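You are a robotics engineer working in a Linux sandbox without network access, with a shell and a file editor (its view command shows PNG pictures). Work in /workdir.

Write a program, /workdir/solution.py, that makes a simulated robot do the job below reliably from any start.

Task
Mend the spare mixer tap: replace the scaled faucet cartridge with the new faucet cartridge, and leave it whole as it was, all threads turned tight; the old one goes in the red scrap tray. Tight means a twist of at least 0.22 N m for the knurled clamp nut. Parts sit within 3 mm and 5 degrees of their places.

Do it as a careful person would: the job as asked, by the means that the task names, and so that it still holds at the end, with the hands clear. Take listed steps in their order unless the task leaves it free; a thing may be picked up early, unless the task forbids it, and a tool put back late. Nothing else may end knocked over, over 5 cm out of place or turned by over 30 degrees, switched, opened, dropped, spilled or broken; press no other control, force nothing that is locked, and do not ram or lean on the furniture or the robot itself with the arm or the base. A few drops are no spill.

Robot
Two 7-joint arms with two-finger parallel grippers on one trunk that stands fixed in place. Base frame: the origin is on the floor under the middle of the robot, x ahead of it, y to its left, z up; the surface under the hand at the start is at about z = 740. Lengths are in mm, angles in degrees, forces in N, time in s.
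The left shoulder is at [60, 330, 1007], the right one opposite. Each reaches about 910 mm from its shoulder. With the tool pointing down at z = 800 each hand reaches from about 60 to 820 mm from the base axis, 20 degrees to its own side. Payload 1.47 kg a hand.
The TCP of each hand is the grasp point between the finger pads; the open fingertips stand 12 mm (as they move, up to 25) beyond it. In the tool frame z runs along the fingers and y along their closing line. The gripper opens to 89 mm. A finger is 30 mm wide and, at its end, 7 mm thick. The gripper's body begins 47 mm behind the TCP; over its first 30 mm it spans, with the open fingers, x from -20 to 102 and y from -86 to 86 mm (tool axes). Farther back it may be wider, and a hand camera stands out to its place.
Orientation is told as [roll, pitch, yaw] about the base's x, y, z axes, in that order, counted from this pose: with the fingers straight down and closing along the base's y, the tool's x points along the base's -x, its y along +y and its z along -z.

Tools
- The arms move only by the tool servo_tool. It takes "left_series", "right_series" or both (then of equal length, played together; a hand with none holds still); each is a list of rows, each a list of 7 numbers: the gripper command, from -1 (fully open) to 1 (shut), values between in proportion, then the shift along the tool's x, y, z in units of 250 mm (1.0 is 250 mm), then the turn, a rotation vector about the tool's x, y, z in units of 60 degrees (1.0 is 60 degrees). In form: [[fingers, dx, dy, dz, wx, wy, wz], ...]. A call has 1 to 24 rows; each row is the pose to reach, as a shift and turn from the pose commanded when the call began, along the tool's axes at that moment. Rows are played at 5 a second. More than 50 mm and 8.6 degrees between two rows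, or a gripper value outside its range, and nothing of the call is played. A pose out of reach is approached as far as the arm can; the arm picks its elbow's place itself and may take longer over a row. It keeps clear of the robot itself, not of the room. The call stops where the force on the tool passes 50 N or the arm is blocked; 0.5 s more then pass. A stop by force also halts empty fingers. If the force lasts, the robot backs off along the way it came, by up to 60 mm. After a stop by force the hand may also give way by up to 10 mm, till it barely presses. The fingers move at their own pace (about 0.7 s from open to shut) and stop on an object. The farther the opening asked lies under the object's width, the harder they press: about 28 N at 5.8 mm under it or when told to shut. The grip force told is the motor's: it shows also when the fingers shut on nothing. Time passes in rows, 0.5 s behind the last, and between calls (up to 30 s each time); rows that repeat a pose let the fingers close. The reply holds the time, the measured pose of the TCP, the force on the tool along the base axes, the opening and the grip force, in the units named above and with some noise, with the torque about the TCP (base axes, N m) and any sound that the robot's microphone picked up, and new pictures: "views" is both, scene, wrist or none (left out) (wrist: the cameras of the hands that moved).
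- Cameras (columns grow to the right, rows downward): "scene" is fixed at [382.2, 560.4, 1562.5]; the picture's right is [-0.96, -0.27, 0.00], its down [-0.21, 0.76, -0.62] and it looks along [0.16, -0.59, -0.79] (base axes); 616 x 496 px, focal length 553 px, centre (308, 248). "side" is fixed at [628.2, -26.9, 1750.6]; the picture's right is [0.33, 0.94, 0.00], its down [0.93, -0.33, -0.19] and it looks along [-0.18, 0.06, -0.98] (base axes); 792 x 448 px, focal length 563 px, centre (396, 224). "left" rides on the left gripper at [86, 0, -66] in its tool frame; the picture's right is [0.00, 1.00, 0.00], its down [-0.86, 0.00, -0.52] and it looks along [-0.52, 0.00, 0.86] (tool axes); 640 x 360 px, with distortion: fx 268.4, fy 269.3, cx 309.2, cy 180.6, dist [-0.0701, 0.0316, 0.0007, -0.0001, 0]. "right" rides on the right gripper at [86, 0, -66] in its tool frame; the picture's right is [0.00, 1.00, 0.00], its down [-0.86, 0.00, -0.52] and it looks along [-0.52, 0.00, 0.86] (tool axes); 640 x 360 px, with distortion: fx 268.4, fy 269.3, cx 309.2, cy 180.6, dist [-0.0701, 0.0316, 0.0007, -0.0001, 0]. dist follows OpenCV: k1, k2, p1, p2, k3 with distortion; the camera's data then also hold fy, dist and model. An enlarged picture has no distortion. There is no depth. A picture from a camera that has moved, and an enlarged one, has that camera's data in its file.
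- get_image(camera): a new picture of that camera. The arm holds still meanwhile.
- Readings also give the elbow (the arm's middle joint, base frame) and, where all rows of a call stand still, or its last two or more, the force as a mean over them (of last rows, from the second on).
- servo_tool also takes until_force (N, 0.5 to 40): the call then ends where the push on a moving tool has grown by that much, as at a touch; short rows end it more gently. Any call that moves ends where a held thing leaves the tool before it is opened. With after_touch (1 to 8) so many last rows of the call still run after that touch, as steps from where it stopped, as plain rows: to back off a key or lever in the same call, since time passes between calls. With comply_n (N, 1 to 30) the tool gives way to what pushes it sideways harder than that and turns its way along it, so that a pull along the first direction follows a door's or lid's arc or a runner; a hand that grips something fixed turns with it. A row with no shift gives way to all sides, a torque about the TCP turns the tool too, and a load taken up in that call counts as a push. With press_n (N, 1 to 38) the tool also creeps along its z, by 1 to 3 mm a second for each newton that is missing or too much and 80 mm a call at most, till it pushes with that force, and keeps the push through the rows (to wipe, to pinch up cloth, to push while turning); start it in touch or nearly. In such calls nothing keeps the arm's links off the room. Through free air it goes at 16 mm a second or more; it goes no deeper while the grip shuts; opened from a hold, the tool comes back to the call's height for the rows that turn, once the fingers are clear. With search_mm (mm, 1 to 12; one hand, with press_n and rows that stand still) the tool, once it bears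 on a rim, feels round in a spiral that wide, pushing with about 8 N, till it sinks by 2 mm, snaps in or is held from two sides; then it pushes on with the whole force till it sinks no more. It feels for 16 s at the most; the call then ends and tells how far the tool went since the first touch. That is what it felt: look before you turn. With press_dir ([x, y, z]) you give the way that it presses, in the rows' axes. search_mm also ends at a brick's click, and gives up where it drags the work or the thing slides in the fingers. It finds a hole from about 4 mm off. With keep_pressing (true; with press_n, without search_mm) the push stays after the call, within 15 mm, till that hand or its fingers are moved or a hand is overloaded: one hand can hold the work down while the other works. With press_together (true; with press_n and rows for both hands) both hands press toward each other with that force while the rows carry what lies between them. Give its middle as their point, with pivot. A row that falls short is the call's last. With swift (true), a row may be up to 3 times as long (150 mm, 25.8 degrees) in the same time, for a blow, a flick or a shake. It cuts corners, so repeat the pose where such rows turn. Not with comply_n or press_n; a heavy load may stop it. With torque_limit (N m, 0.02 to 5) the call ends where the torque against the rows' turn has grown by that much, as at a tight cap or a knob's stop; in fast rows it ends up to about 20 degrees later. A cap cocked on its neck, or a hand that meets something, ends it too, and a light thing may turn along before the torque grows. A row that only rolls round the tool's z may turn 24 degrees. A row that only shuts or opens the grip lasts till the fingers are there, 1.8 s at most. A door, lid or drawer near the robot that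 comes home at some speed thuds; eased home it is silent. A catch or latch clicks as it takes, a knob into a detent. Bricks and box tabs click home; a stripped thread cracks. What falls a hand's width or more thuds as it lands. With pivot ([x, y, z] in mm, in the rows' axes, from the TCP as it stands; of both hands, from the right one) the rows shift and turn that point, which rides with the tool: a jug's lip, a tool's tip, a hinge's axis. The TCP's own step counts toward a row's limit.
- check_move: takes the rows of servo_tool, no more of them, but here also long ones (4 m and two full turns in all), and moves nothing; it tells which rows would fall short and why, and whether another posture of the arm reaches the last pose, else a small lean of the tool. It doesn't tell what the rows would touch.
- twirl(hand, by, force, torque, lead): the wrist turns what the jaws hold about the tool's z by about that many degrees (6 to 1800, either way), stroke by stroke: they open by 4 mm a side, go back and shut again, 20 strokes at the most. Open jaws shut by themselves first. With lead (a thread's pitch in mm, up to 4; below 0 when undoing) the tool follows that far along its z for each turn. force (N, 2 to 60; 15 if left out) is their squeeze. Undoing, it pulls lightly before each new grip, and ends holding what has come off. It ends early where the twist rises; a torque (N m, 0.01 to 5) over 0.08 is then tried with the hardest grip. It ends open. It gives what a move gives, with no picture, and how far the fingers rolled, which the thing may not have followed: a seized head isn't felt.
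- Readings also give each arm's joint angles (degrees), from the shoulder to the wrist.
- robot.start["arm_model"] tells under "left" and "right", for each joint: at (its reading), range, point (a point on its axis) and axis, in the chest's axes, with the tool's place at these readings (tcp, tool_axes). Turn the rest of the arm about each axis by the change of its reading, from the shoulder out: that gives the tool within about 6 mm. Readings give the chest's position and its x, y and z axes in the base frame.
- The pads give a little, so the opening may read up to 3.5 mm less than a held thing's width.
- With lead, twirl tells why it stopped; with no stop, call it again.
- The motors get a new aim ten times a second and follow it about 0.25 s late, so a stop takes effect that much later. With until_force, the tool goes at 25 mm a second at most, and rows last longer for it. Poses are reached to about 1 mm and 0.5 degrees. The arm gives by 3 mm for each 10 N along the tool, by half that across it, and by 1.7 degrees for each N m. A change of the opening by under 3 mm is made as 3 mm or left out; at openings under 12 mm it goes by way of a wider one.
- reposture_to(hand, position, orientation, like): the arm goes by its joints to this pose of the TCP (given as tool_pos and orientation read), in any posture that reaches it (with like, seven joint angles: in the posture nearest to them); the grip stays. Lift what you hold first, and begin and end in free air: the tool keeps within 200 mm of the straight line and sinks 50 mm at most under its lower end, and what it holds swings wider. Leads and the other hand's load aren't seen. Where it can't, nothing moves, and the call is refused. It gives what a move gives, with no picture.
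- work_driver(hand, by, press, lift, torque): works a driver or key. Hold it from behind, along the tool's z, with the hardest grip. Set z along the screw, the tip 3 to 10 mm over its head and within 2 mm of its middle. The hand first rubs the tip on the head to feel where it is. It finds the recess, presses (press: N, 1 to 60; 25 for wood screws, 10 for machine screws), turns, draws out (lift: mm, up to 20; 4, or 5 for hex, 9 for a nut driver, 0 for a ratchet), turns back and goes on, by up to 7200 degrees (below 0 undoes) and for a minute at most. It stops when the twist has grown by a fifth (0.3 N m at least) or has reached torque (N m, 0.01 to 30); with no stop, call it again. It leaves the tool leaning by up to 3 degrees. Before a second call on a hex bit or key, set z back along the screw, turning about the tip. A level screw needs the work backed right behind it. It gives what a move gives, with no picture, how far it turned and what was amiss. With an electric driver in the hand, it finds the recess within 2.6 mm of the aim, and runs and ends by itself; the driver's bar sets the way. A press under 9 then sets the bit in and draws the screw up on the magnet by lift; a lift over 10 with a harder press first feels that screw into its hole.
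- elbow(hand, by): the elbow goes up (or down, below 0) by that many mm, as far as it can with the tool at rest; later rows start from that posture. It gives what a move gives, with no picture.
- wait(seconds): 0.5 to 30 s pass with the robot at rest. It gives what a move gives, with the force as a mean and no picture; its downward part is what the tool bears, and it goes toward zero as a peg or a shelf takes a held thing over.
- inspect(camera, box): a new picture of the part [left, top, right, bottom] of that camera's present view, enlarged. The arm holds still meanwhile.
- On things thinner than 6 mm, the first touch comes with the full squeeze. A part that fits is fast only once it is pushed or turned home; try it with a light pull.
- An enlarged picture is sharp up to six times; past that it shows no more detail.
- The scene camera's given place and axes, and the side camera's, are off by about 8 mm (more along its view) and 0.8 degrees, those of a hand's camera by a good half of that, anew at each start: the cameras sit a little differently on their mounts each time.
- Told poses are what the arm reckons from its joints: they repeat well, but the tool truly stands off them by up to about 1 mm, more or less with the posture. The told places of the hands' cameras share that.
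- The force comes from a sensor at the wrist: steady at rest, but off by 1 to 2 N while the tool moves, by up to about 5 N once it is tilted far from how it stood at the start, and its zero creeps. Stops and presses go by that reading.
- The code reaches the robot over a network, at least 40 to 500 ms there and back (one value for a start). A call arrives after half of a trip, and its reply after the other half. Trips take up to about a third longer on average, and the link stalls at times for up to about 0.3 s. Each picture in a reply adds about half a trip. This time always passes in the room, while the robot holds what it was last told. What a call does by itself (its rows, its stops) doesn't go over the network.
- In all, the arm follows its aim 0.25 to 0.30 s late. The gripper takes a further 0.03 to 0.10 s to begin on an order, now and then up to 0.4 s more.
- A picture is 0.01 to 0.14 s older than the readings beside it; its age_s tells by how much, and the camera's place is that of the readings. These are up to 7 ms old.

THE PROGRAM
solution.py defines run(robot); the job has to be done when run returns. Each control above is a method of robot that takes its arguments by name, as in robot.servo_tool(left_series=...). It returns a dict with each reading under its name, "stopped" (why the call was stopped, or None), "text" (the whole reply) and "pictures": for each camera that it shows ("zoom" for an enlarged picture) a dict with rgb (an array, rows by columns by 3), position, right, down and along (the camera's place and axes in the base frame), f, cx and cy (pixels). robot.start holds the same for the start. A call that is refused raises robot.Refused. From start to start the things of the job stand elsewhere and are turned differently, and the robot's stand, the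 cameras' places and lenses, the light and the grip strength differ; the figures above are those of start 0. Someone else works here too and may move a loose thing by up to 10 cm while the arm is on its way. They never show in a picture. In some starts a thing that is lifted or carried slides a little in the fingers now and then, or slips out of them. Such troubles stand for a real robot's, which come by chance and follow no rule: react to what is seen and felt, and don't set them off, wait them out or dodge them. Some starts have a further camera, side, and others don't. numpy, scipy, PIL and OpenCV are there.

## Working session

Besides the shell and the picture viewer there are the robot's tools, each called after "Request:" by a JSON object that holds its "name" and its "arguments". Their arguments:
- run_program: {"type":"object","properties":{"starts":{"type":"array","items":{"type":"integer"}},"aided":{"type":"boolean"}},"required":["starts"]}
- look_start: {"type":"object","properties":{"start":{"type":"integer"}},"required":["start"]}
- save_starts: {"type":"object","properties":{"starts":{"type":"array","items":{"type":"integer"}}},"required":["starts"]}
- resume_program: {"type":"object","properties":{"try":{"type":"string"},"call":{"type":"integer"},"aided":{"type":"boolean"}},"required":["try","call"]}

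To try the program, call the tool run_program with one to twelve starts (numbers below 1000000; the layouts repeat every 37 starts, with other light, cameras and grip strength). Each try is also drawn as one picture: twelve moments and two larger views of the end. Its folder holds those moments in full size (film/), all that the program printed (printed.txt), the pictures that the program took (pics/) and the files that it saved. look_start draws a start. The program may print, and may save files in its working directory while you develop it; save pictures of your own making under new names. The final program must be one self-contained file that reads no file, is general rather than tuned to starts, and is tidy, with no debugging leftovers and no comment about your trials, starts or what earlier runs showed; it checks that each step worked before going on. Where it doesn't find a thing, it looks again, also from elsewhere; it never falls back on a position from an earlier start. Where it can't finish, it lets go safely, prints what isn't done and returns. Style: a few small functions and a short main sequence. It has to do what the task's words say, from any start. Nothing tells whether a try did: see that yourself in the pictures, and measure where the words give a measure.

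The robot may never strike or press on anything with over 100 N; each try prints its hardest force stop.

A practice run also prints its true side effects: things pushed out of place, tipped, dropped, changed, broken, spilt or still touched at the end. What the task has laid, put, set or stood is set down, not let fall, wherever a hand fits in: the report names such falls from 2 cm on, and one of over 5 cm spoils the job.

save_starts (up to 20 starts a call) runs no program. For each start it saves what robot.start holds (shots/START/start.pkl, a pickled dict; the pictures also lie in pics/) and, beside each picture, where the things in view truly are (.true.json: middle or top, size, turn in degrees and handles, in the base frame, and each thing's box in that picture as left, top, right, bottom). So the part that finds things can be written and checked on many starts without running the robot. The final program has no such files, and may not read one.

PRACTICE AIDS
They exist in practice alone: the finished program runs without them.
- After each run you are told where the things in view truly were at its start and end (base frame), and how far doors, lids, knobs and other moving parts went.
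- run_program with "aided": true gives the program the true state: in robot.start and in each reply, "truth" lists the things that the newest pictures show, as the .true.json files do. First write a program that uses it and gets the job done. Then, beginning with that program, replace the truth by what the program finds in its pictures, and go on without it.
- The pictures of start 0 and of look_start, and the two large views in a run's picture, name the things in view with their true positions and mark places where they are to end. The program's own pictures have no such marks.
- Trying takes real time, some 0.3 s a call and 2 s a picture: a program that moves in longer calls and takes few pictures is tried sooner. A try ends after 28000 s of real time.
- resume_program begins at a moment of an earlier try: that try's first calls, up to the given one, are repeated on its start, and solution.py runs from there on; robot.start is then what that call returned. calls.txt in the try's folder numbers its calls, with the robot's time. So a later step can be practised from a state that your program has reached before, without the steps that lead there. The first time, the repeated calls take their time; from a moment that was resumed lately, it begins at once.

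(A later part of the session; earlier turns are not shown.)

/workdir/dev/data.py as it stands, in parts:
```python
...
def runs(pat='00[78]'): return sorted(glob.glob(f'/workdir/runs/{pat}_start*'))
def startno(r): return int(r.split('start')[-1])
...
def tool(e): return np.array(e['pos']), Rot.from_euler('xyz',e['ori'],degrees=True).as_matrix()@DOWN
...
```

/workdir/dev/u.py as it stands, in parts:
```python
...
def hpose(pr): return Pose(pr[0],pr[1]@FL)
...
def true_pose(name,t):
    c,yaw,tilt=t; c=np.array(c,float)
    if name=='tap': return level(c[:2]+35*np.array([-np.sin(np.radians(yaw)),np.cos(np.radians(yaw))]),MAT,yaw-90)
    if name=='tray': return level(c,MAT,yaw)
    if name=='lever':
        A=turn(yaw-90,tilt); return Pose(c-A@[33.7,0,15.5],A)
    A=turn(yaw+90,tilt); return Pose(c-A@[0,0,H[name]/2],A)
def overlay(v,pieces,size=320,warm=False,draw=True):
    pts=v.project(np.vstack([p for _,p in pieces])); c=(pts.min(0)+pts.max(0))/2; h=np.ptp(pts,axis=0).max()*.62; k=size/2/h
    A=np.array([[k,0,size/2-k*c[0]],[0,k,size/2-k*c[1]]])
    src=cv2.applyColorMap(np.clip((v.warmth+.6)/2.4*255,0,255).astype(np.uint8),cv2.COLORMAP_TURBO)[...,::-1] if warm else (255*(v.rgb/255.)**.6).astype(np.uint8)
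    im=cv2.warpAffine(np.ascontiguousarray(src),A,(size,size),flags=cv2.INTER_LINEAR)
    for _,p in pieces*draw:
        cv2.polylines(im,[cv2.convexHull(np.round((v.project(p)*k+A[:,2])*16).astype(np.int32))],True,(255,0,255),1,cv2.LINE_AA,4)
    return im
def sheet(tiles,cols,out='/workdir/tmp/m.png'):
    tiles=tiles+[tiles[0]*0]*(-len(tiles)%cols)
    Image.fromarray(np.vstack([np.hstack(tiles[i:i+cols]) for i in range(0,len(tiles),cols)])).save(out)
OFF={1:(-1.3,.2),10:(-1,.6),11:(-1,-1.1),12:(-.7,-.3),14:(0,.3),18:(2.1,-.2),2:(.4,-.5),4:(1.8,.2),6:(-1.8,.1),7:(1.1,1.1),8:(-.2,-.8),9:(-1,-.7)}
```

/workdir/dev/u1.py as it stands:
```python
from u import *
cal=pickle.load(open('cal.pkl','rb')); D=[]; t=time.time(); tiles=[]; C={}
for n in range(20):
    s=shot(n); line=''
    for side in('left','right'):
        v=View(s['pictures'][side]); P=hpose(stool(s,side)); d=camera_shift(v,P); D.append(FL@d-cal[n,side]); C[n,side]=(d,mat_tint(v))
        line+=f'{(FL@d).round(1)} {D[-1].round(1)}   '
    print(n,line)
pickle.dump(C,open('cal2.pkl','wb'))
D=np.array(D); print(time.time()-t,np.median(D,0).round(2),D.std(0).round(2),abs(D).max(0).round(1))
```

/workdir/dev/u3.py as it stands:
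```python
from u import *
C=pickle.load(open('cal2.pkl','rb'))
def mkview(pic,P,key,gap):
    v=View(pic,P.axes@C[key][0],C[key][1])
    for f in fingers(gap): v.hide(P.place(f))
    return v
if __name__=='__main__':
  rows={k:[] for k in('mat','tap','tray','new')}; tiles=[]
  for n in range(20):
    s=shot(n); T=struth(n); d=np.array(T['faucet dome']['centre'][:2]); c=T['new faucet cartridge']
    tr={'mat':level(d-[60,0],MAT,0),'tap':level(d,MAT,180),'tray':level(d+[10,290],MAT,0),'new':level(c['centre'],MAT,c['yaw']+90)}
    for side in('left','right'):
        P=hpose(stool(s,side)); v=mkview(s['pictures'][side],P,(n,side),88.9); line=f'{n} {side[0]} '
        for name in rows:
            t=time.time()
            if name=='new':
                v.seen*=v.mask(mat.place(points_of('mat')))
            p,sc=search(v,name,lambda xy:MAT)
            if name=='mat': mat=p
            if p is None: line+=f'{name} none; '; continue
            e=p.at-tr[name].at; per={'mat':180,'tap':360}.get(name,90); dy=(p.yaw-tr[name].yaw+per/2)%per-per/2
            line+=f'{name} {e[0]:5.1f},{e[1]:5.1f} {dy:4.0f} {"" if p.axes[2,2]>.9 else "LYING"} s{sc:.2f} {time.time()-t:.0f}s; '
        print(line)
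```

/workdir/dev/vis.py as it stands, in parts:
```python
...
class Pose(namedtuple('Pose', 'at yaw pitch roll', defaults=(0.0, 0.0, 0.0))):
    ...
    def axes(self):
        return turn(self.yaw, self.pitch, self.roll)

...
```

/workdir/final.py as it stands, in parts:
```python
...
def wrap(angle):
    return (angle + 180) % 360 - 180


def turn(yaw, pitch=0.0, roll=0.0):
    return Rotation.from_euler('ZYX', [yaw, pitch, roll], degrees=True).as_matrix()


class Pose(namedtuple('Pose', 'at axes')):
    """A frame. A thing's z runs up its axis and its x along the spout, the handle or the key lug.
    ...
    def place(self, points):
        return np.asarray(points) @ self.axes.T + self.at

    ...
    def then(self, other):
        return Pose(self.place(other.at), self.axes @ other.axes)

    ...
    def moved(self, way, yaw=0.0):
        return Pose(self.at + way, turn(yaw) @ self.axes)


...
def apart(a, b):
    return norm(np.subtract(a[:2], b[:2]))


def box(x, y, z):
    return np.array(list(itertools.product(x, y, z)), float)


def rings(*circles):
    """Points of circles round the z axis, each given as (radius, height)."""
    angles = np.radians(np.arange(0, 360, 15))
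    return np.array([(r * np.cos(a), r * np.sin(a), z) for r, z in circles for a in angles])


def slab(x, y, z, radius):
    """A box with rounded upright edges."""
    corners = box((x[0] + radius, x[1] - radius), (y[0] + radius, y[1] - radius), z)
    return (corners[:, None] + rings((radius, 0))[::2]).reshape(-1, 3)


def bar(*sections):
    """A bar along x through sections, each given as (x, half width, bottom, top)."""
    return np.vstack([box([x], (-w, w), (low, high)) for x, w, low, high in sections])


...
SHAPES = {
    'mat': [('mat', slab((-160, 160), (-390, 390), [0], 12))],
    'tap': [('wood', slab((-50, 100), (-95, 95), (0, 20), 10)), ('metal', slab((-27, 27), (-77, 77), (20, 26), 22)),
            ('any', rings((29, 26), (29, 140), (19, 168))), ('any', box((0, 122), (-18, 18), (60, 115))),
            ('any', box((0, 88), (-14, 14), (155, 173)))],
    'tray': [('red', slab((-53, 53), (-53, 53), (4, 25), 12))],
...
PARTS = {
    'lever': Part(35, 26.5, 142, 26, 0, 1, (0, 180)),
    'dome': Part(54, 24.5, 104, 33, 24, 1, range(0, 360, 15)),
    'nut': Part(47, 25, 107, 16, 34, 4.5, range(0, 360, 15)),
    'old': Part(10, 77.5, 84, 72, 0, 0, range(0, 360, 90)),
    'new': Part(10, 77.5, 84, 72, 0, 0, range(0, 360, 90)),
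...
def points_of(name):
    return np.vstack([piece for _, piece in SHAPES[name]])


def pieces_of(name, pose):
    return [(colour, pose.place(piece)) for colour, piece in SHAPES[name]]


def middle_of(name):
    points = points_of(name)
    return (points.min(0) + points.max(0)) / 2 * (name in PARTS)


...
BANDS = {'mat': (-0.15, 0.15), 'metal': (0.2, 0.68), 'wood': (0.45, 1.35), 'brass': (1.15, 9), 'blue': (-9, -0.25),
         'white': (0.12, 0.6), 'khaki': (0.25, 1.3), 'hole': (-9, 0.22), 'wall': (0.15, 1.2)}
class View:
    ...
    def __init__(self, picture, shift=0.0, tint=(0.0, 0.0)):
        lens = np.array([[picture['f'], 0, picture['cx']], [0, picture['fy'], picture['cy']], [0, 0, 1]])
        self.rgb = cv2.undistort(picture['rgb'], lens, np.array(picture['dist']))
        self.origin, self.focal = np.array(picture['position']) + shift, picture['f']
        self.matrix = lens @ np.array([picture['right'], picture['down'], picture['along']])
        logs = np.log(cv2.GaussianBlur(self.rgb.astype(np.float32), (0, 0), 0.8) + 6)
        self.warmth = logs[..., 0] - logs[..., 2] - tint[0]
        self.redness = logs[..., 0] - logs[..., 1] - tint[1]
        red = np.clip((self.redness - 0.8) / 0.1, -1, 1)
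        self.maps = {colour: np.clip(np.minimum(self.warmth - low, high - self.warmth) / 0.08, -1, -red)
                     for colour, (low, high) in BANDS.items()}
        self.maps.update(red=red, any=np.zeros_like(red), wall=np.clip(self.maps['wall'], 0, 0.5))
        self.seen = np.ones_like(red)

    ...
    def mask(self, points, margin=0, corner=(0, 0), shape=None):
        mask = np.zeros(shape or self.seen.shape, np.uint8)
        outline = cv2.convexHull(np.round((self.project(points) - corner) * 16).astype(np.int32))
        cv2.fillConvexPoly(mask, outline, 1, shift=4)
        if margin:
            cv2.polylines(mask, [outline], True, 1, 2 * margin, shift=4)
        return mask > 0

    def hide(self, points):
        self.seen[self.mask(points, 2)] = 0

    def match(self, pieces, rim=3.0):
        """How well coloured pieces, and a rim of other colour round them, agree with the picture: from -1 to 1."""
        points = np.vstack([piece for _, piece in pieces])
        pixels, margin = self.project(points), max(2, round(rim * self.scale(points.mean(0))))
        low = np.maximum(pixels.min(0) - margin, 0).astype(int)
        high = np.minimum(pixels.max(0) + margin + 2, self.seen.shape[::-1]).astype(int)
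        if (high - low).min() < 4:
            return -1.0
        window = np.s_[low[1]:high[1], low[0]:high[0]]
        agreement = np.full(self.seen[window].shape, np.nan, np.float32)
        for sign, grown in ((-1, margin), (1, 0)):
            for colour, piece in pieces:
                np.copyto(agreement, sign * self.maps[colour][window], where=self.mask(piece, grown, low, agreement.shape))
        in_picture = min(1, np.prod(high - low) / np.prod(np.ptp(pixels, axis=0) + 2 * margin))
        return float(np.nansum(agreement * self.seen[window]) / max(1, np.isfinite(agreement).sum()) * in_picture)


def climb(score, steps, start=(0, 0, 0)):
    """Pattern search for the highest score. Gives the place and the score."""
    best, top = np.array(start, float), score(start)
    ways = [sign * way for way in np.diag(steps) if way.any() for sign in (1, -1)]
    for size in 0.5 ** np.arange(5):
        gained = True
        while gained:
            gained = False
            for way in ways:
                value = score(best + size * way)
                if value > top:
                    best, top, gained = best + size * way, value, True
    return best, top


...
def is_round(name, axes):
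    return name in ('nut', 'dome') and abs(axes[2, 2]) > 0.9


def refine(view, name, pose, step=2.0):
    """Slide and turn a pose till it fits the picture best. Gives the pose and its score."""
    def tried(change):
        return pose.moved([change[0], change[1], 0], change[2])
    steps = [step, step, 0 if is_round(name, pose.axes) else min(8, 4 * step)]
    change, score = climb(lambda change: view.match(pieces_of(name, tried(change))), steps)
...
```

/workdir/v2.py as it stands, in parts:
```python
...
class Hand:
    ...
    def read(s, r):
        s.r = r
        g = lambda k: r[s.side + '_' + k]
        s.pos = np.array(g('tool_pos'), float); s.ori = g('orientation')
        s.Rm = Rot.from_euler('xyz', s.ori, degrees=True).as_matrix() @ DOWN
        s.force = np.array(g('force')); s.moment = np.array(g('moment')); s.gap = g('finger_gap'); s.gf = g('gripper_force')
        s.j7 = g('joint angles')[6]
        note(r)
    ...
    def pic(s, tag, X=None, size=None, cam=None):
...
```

```bash
cd /workdir && python3 - <<'EOF'
s=open('final.py').read()
s=s.replace("any=np.zeros_like(red)","any=red * np.nan")
open('final.py','w').write(s)
EOF
cd dev; python3 u1.py | tail -1
cat > u4.py <<'EOF'
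from u3 import *
import final
def ev(r,e):
    P=hpose(tool(e)); return mkview(pic(r,e),P,(startno(r),e['side']),e['gap']),P
DATA=[]
for r in runs('008'):
    for e in log(r):
        if e['tag'] in('cal','dome_on','nut_on','old_on','nut_over','dome_over','lever_over','new_over','nut_in','dome_in','lever_in') and 'tap' in e['truth'] and abs(e['ori'][2])<5 and e['pos'][2]>925:
            v,P=ev(r,e); t=true_pose('tap',e['truth']['tap'])
            if e['tag'].endswith('over'):
                n=e['tag'][:-5]
                for c,p in pieces_of(n,P.then(Pose(np.array([0,0,-PARTS[n].grip]),np.eye(3)))): v.hide(p)
            DATA.append((r,e,v,t))
def test(show=False):
    rows={}
    for r,e,v,t in DATA:
        p,s=refine(v,'tap',t.moved([3,-3,0],2)); rows.setdefault(e['tag'],[]).append([*(p.at-t.at)[:2]-OFF[startno(r)],wrap(p.yaw-t.yaw),s])
    for k,A in rows.items():
        A=np.array(A)
        if show: print(k,len(A),'mean',A.mean(0).round(2),'sd',A.std(0).round(2),'max',abs(A).max(0).round(1),'minscore',A[:,3].min().round(2))
    A=np.vstack(list(rows.values())); print('ALL',A.mean(0).round(2),A.std(0).round(2))
if __name__=='__main__':
    test(True)
    tiles=[]
    for r,e,v,t in DATA[::13][:6]:
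        t=t.moved([*OFF[startno(r)],0]); tiles+=[overlay(v,pieces_of('tap',t)[:4],400),overlay(v,pieces_of('tap',t)[:4],400,True)]
    sheet(tiles,4)
EOF
python3 u4.py
```

```text
14.982046842575073 [ 0.31  0.   -0.38] [0.18 0.11 0.31] [0.6 0.2 0.8]
cal 24 mean [3.31 0.34 0.52 0.83] sd [1.52 1.39 0.87 0.08] max [6.  2.8 2.  0.9] minscore 0.67
dome_on 12 mean [3.12 0.41 0.42 0.71] sd [1.5  0.87 0.67 0.04] max [5.3 1.8 2.  0.8] minscore 0.63
nut_on 12 mean [3.99 0.53 0.83 0.71] sd [1.55 1.1  0.87 0.03] max [6.7 2.3 2.  0.8] minscore 0.62
old_on 12 mean [3.38 0.85 0.58 0.71] sd [1.46 1.2  0.73 0.04] max [5.7 3.3 2.  0.8] minscore 0.63
nut_over 10 mean [3.36 0.69 0.35 0.71] sd [1.47 1.01 0.71 0.04] max [6.  2.1 2.  0.8] minscore 0.63
dome_over 9 mean [3.72 0.65 0.44 0.72] sd [1.43 1.28 0.64 0.04] max [5.4 2.4 1.5 0.8] minscore 0.63
dome_in 9 mean [4.29 0.62 0.94 0.72] sd [1.68 1.04 0.9  0.04] max [6.3 2.  2.  0.8] minscore 0.65
new_over 4 mean [2.82 1.28 0.75 0.72] sd [1.99 0.49 0.83 0.04] max [4.8 1.9 2.  0.8] minscore 0.68
lever_over 7 mean [3.9  0.6  0.64 0.67] sd [0.97 0.89 0.74 0.06] max [5.4 1.9 1.5 0.8] minscore 0.58
lever_in 7 mean [3.58 0.69 0.57 0.72] sd [1.17 0.83 0.73 0.05] max [5.7 2.2 2.  0.8] minscore 0.64
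ALL [3.54 0.59 0.58 0.74] [1.53 1.14 0.81 0.07]
```

View /workdir/tmp/m.png

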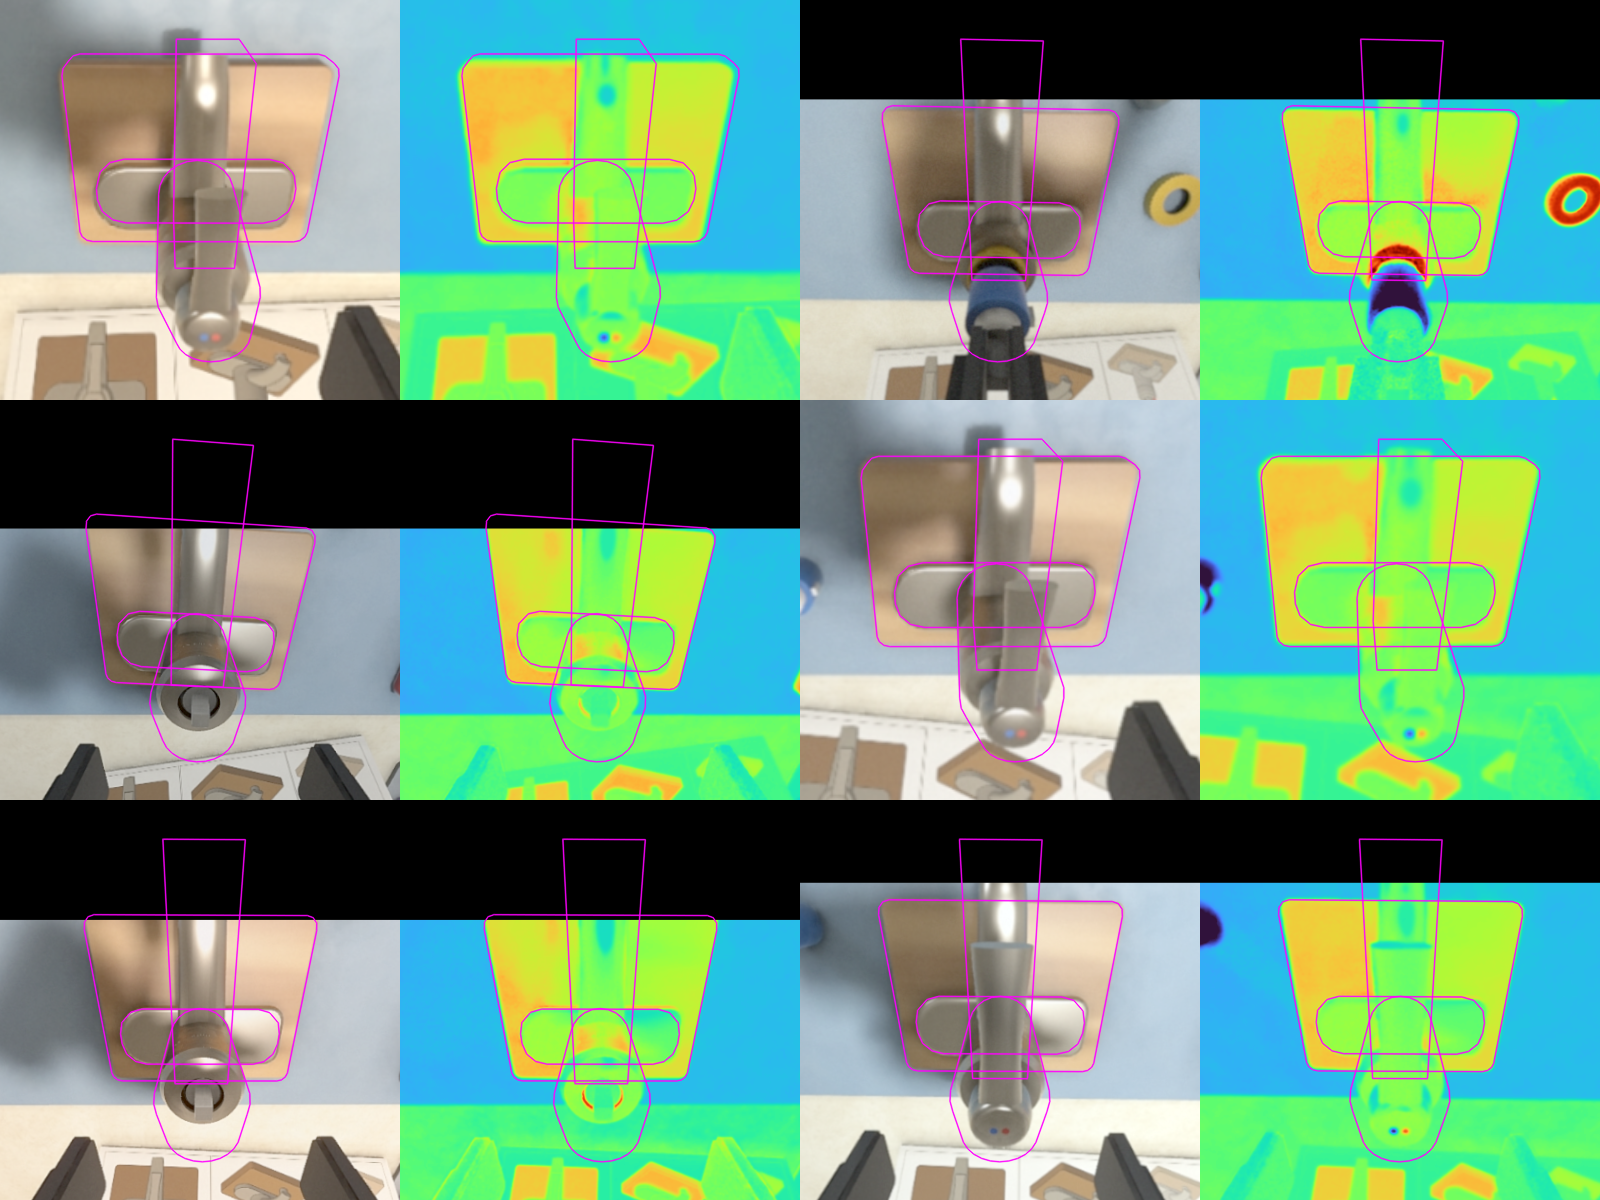

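```bash
cd /workdir && python3 - <<'EOF'
s=open('final.py').read()
s=s.replace("in_picture = min(1, np.prod(high - low) / np.prod(np.ptp(pixels, axis=0) + 2 * margin))","in_picture = min(1, 2 * np.prod(high - low) / np.prod(np.ptp(pixels, axis=0) + 2 * margin))")
s=s.replace("0.5 ** np.arange(5)","0.5 ** np.arange(6)")
open('final.py','w').write(s)
EOF
cd dev; cat > u5.py <<'EOF'
from u4 import *
test(True)
base=list(SHAPES['tap'])
for lab,plate in (('plate any',('any',base[1][1])),):
    SHAPES['tap'][1]=plate; print(lab); test()
SHAPES['tap'][0]=('wood', slab((-50, 100), (-95, 95), [20], 8)); print('top only'); test(True)
SHAPES['tap'][0]=('wood', slab((-49.5, 99.5), (-94.5, 94.5), [20], 8)); print('top only smaller'); test()
BANDS
EOF
python3 u5.py
```

```text
cal 24 mean [ 2.46 -0.01 -0.08  0.92] sd [1.46 1.23 0.34 0.02] max [5.7 2.4 1.  0.9] minscore 0.89
dome_on 12 mean [1.35 0.4  0.06 0.93] sd [1.48 0.94 0.29 0.02] max [3.4 1.9 0.8 1. ] minscore 0.91
nut_on 12 mean [1.55 0.26 0.15 0.93] sd [1.21 0.88 0.3  0.02] max [3.2 1.7 1.  1. ] minscore 0.91
old_on 12 mean [1.51 0.58 0.12 0.93] sd [1.22 1.29 0.3  0.01] max [3.  3.4 1.  1. ] minscore 0.91
nut_over 10 mean [1.64 0.61 0.05 0.93] sd [1.49 1.15 0.15 0.01] max [3.4 2.3 0.5 1. ] minscore 0.92
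dome_over 9 mean [2.1  0.54 0.17 0.93] sd [1.49 1.29 0.33 0.01] max [3.8 2.4 1.  1. ] minscore 0.92
dome_in 9 mean [ 2.02  0.29 -0.08  0.93] sd [1.53 1.06 0.24 0.01] max [3.4 1.8 0.5 0.9] minscore 0.92
new_over 4 mean [1.15 0.83 0.12 0.93] sd [1.6  0.81 0.22 0.01] max [2.8 1.6 0.5 0.9] minscore 0.92
lever_over 7 mean [2.59 0.27 0.29 0.86] sd [0.65 0.72 0.36 0.02] max [3.3 1.4 1.  0.9] minscore 0.83
lever_in 7 mean [1.83 0.7  0.04 0.93] sd [1.23 0.7  0.09 0.01] max [4.2 1.9 0.2 0.9] minscore 0.92
ALL [1.9  0.36 0.06 0.93] [1.44 1.11 0.31 0.02]
plate any
ALL [1.14 0.2  0.02 0.93] [1.65 1.17 0.31 0.02]
top only
cal 24 mean [ 0.71 -0.21  0.    0.93] sd [1.84 1.26 0.49 0.02] max [4.  2.7 1.5 1. ] minscore 0.89
dome_on 12 mean [0.79 0.42 0.08 0.93] sd [1.39 0.97 0.33 0.02] max [3.4 2.3 1.  1. ] minscore 0.9
nut_on 12 mean [0.9  0.34 0.12 0.93] sd [1.4  0.98 0.3  0.02] max [3.3 2.1 1.  1. ] minscore 0.9
old_on 12 mean [0.92 0.53 0.21 0.93] sd [1.62 1.32 0.39 0.02] max [3.9 3.4 1.  1. ] minscore 0.91
nut_over 10 mean [0.99 0.66 0.05 0.93] sd [1.78 0.99 0.1  0.01] max [3.5 2.  0.2 1. ] minscore 0.91
dome_over 9 mean [0.94 0.36 0.   0.93] sd [1.49 1.17 0.24 0.01] max [3.3 2.1 0.5 1. ] minscore 0.91
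dome_in 9 mean [ 1.35  0.21 -0.06  0.93] sd [2.17 1.12 0.16 0.01] max [4.1 1.7 0.5 0.9] minscore 0.92
new_over 4 mean [-0.08  0.62  0.12  0.92] sd [2.28 0.55 0.12 0.  ] max [3.7 1.2 0.2 0.9] minscore 0.92
lever_over 7 mean [1.7  0.04 0.07 0.86] sd [0.81 0.67 0.17 0.02] max [2.8 1.2 0.5 0.9] minscore 0.84
lever_in 7 mean [1.25 0.56 0.   0.93] sd [1.31 0.56 0.27 0.01] max [3.1 1.4 0.5 0.9] minscore 0.91
ALL [0.94 0.27 0.06 0.92] [1.69 1.12 0.34 0.02]
top only smaller
ALL [ 0.9  -0.05  0.06  0.95] [1.56 1.14 0.3  0.02]
```

```bash
cd /workdir && python3 - <<'EOF'
s=open('final.py').read()
s=s.replace("[('wood', slab((-50, 100), (-95, 95), (0, 20), 10)), ('metal', slab((-27, 27), (-77, 77), (20, 26), 22)),","[('wood', slab((-50, 99), (-94.5, 94.5), (0, 20), 8)), ('any', slab((-27, 27), (-77, 77), (20, 26), 22)),")
open('final.py','w').write(s)
EOF
cd dev; cat > u6.py <<'EOF'
from u3 import *
def ev(r,e):
    P=hpose(tool(e)); v=mkview(pic(r,e),P,(startno(r),e['side']),e['gap'])
    t=true_pose('tap',e['truth']['tap']); v.seen*=v.mask(t.place(box((-100,220),(-390,390),[0])))
    for c,q in pieces_of('tap',t)[1:4]: v.hide(q)
    return v,P
PD={}
for r in runs('008'):
    for e in log(r):
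        name,_,suf=e['tag'].partition('_')
        if name in PARTS and suf in('mat','near','at'):
            t=true_pose(name,e['truth'][name]); v,P=ev(r,e)
            if t.axes[2,2]<.9 or t.at[2]>760 or apart(t.at,P.at)>60: continue
            if name=='lever' and startno(r)==18 and e['time']>375: continue
            v.rgb=v.rgb; PD.setdefault((name,suf),[]).append((r,e,v,P,t.moved([*OFF[startno(r)],0])))
def test(name):
    for suf in('mat','near','at'):
        rows=[]
        for r,e,v,P,t in PD[name,suf]:
            p,s=refine(v,name,t.moved([2,-2,0],3*(not is_round(name,t.axes)))); d=(p.at-t.at)@turn(P.yaw); rows.append([*d[:2],wrap(p.yaw-t.yaw),s])
        A=np.array(rows); print(' ',name,suf,len(A),'mean',A.mean(0).round(2),'sd',A.std(0).round(2),'max',np.abs(A).max(0).round(1),'minscore',A[:,3].min().round(2))
if __name__=='__main__':
    for name in PARTS: test(name)
    tiles=[]
    for name in('lever','dome','nut'):
        for r,e,v,P,t in PD[name,'mat'][1:9:4]+PD[name,'near'][2:3]:
            tiles+=[overlay(v,pieces_of(name,t),260),overlay(v,pieces_of(name,t),260,True)]
    sheet(tiles,6)
EOF
python3 u6.py
```

```text
  lever mat 9 mean [-1.48 -1.08  0.75  0.72] sd [1.6  1.08 1.24 0.02] max [3.2 2.4 2.5 0.7] minscore 0.67
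  lever near 9 mean [-1.53 -1.91  1.58  0.7 ] sd [1.61 2.37 2.27 0.02] max [3.3 4.4 4.8 0.7] minscore 0.66
  lever at 9 mean [-1.46 -2.54  2.19  0.66] sd [1.79 0.61 0.44 0.01] max [3.4 3.8 3.  0.7] minscore 0.65
  dome mat 9 mean [-2.04  0.12  0.    0.65] sd [1.18 0.79 0.   0.02] max [3.2 1.7 0.  0.7] minscore 0.59
  dome near 9 mean [-1.85  0.12  0.    0.64] sd [1.26 0.68 0.   0.02] max [3.2 1.3 0.  0.7] minscore 0.61
  dome at 9 mean [-0.15 -0.23  0.    0.56] sd [1.07 0.67 0.   0.02] max [1.6 1.7 0.  0.6] minscore 0.54
  nut mat 13 mean [1.41 0.05 0.   0.61] sd [2.3  0.95 0.   0.15] max [7.4 2.4 0.  0.7] minscore 0.14
  nut near 11 mean [1.54 0.1  0.   0.54] sd [1.51 0.71 0.   0.08] max [4.4 1.3 0.  0.7] minscore 0.45
  nut at 11 mean [2.8  0.02 0.   0.48] sd [1.68 0.59 0.   0.06] max [6.3 1.2 0.  0.6] minscore 0.39
  old mat 12 mean [-0.05 -1.35  6.67  0.91] sd [ 2.12  1.08 10.91  0.02] max [ 4.   3.5 29.   0.9] minscore 0.87
  old near 6 mean [ 1.78 -0.86  1.21  0.92] sd [1.11 0.76 6.42 0.01] max [ 3.2  2.1 11.   0.9] minscore 0.9
  old at 6 mean [ 2.29 -0.9  -0.25  0.86] sd [1.09 0.69 3.4  0.01] max [4.4 2.  5.2 0.9] minscore 0.84
  new mat 20 mean [-0.38 -0.34  7.9   0.68] sd [1.68 1.38 7.57 0.12] max [ 3.5  3.1 23.   0.8] minscore 0.27
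  new near 11 mean [-0.43 -0.14  6.93  0.72] sd [1.59 1.37 6.92 0.08] max [ 2.6  2.5 23.   0.8] minscore 0.54
  new at 11 mean [ 0.07 -0.31  1.25  0.68] sd [1.57 1.42 3.09 0.16] max [3.  2.8 8.3 0.8] minscore 0.32
```

View /workdir/tmp/m.png

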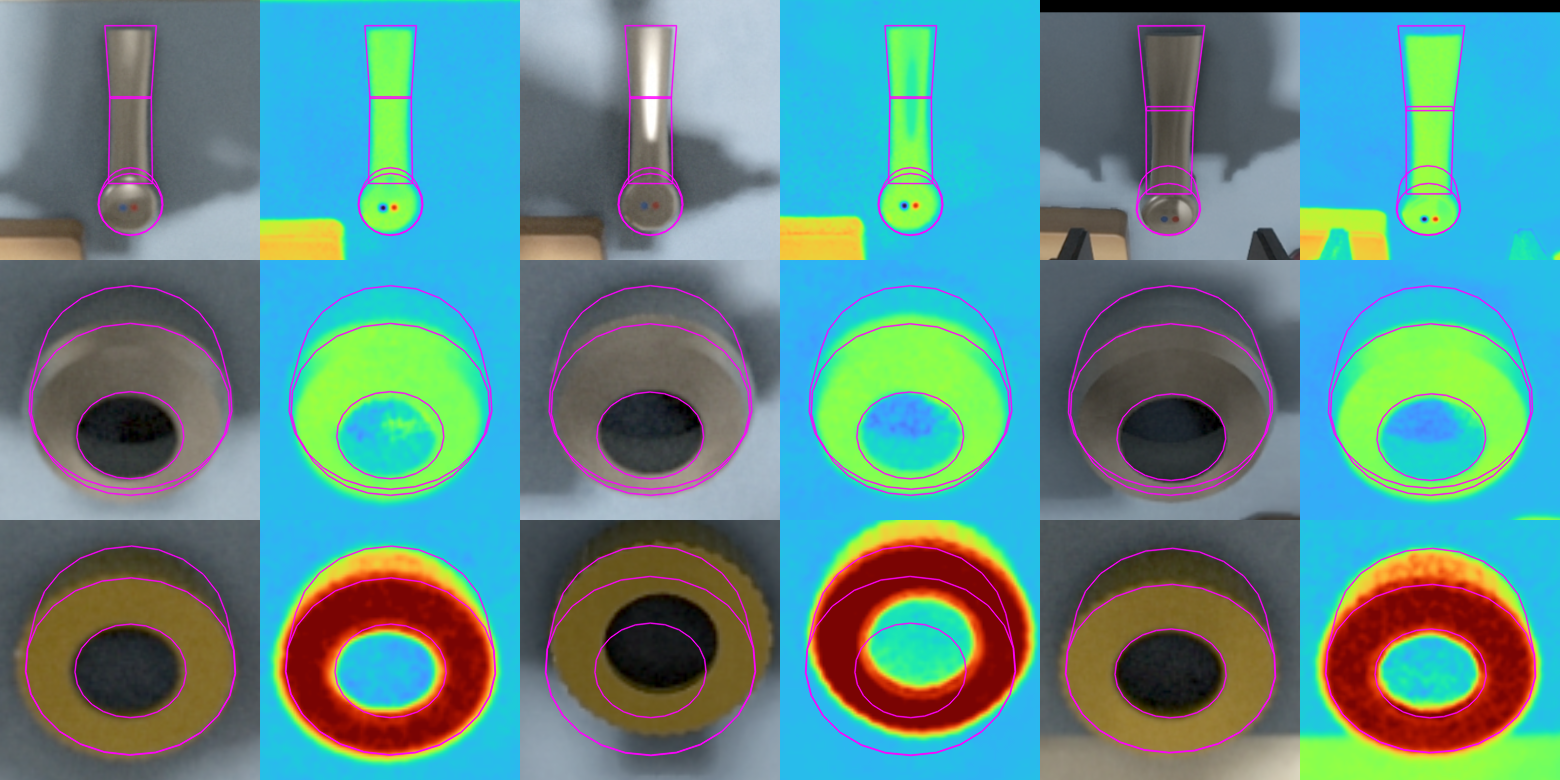

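```bash
cd /workdir && python3 - <<'EOF'
s=open('final.py').read()
s=s.replace("""    def tried(change):
        return pose.moved([change[0], change[1], 0], change[2])
""","""    arm = pose.axes @ middle_of(name)

    def tried(change):
        return pose.moved([change[0], change[1], 0] + arm - turn(change[2]) @ arm, change[2])
""")
s=s.replace("""def middle_of(name):
    points = points_of(name)
    return (points.min(0) + points.max(0)) / 2 * (name in PARTS)
""","""def middle_of(name):
    points = points_of(name)
    return (points.min(0) + points.max(0)) / 2 * [1, 1, name in PARTS]
""")
open('final.py','w').write(s)
EOF
cd dev; cat > u7.py <<'EOF'
from u6 import *
def lever(q):
    a,b,c,L,r=np.array([11.5,10,11.5,85,17.5])+q
    SHAPES['lever']=[('wall', rings((r, 0), (r, 19))), ('metal', bar((12, a, 12, 22), (55, b, 19, 26))),('metal', bar((55, b, 19, 26), (L, c, 25, 31))), ('metal', rings((r-.5, 20), (12, 26)))]
def dome(q):
    a,z,b,c,h=np.array([26.3,22,24,14,13.4])+q
    SHAPES['dome']=[('wall', rings((27, 0), (27, z-1))), ('metal', rings((a, z), (b, 27), (c, 33))), ('hole', rings((h, 32.6)))]
def nut(q):
    a,z,h,hz,w=np.array([23.2,16,12.3,16,23.2])+q
    SHAPES['nut']=[('wall', rings((w, 0), (w, 16))), ('brass', rings((a, z),(a,16))), ('hole', rings((h, hz)))]
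for name,f in(('lever',lever),('dome',dome),('nut',nut)):
    D=[d for suf in('mat','near','at') for d in PD[name,suf]]
    q=np.zeros(5)
    for it in range(3):
        f(q); fits=[(v,refine(v,name,t)[0]) for r,e,v,P,t in D]
        def sc(q): f(q); return np.mean([v.match(pieces_of(name,p)) for v,p in fits])
        q,s=climb(sc,[1]*5,q); print(name,q.round(1),round(s,3))
    f(q); test(name)
EOF
python3 u7.py
```

```text
lever [-1.8 -1.5 -1.2  0.  -2.4] 0.823
lever [-1.6 -1.7 -1.4  0.  -2.4] 0.872
lever [-1.7 -1.7 -1.4  0.  -2.4] 0.872
  lever mat 9 mean [-1.71  0.43 -0.44  0.88] sd [1.65 0.87 0.56 0.02] max [3.5 1.8 1.5 0.9] minscore 0.83
  lever near 9 mean [-1.59  0.18 -0.36  0.88] sd [1.54 0.78 0.52 0.01] max [3.4 2.  1.  0.9] minscore 0.85
  lever at 9 mean [-2.51  0.5  -0.69  0.84] sd [1.58 0.49 0.51 0.02] max [4.1 1.2 1.8 0.9] minscore 0.78
dome [ 0.6 -5.9  0.3  1.5 -2. ] 0.686
dome [ 0.5 -5.4  0.5  1.2 -2. ] 0.694
dome [ 0.5 -5.4  0.5  1.  -2. ] 0.696
  dome mat 9 mean [-1.24  0.11  0.    0.75] sd [1.19 0.67 0.   0.02] max [2.7 1.4 0.  0.8] minscore 0.71
  dome near 9 mean [-1.3   0.02  0.    0.72] sd [1.24 0.58 0.   0.02] max [2.6 1.2 0.  0.7] minscore 0.69
  dome at 9 mean [-0.74 -0.23  0.    0.62] sd [1.16 0.62 0.   0.02] max [2.2 1.5 0.  0.7] minscore 0.59
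nut [ 0.  -1.8 -2.1 -0.6 -8.4] 0.712
nut [ 0.  -1.8 -2.1 -0.6 -8.4] 0.715
nut [ 0.  -1.8 -2.1 -0.6 -8.7] 0.715
  nut mat 13 mean [1.29 0.1  0.   0.77] sd [2.36 0.99 0.   0.16] max [7.4 2.3 0.  0.9] minscore 0.24
  nut near 11 mean [1.45 0.07 0.   0.71] sd [1.42 0.67 0.   0.08] max [4.4 1.2 0.  0.8] minscore 0.63
  nut at 11 mean [2.7  0.05 0.   0.66] sd [1.65 0.66 0.   0.06] max [5.9 1.4 0.  0.8] minscore 0.57
```

```bash
cd /workdir && ls && wc -l final.py v2.py
```

```text
dev
exp.py
final.py
lib.py
mock.py
montage.py
pics
pl.py
runs
shots
solution.py
start0
tmp
v1.py
v2.py
viz.py
  300 final.py
  362 v2.py
  662 total
```

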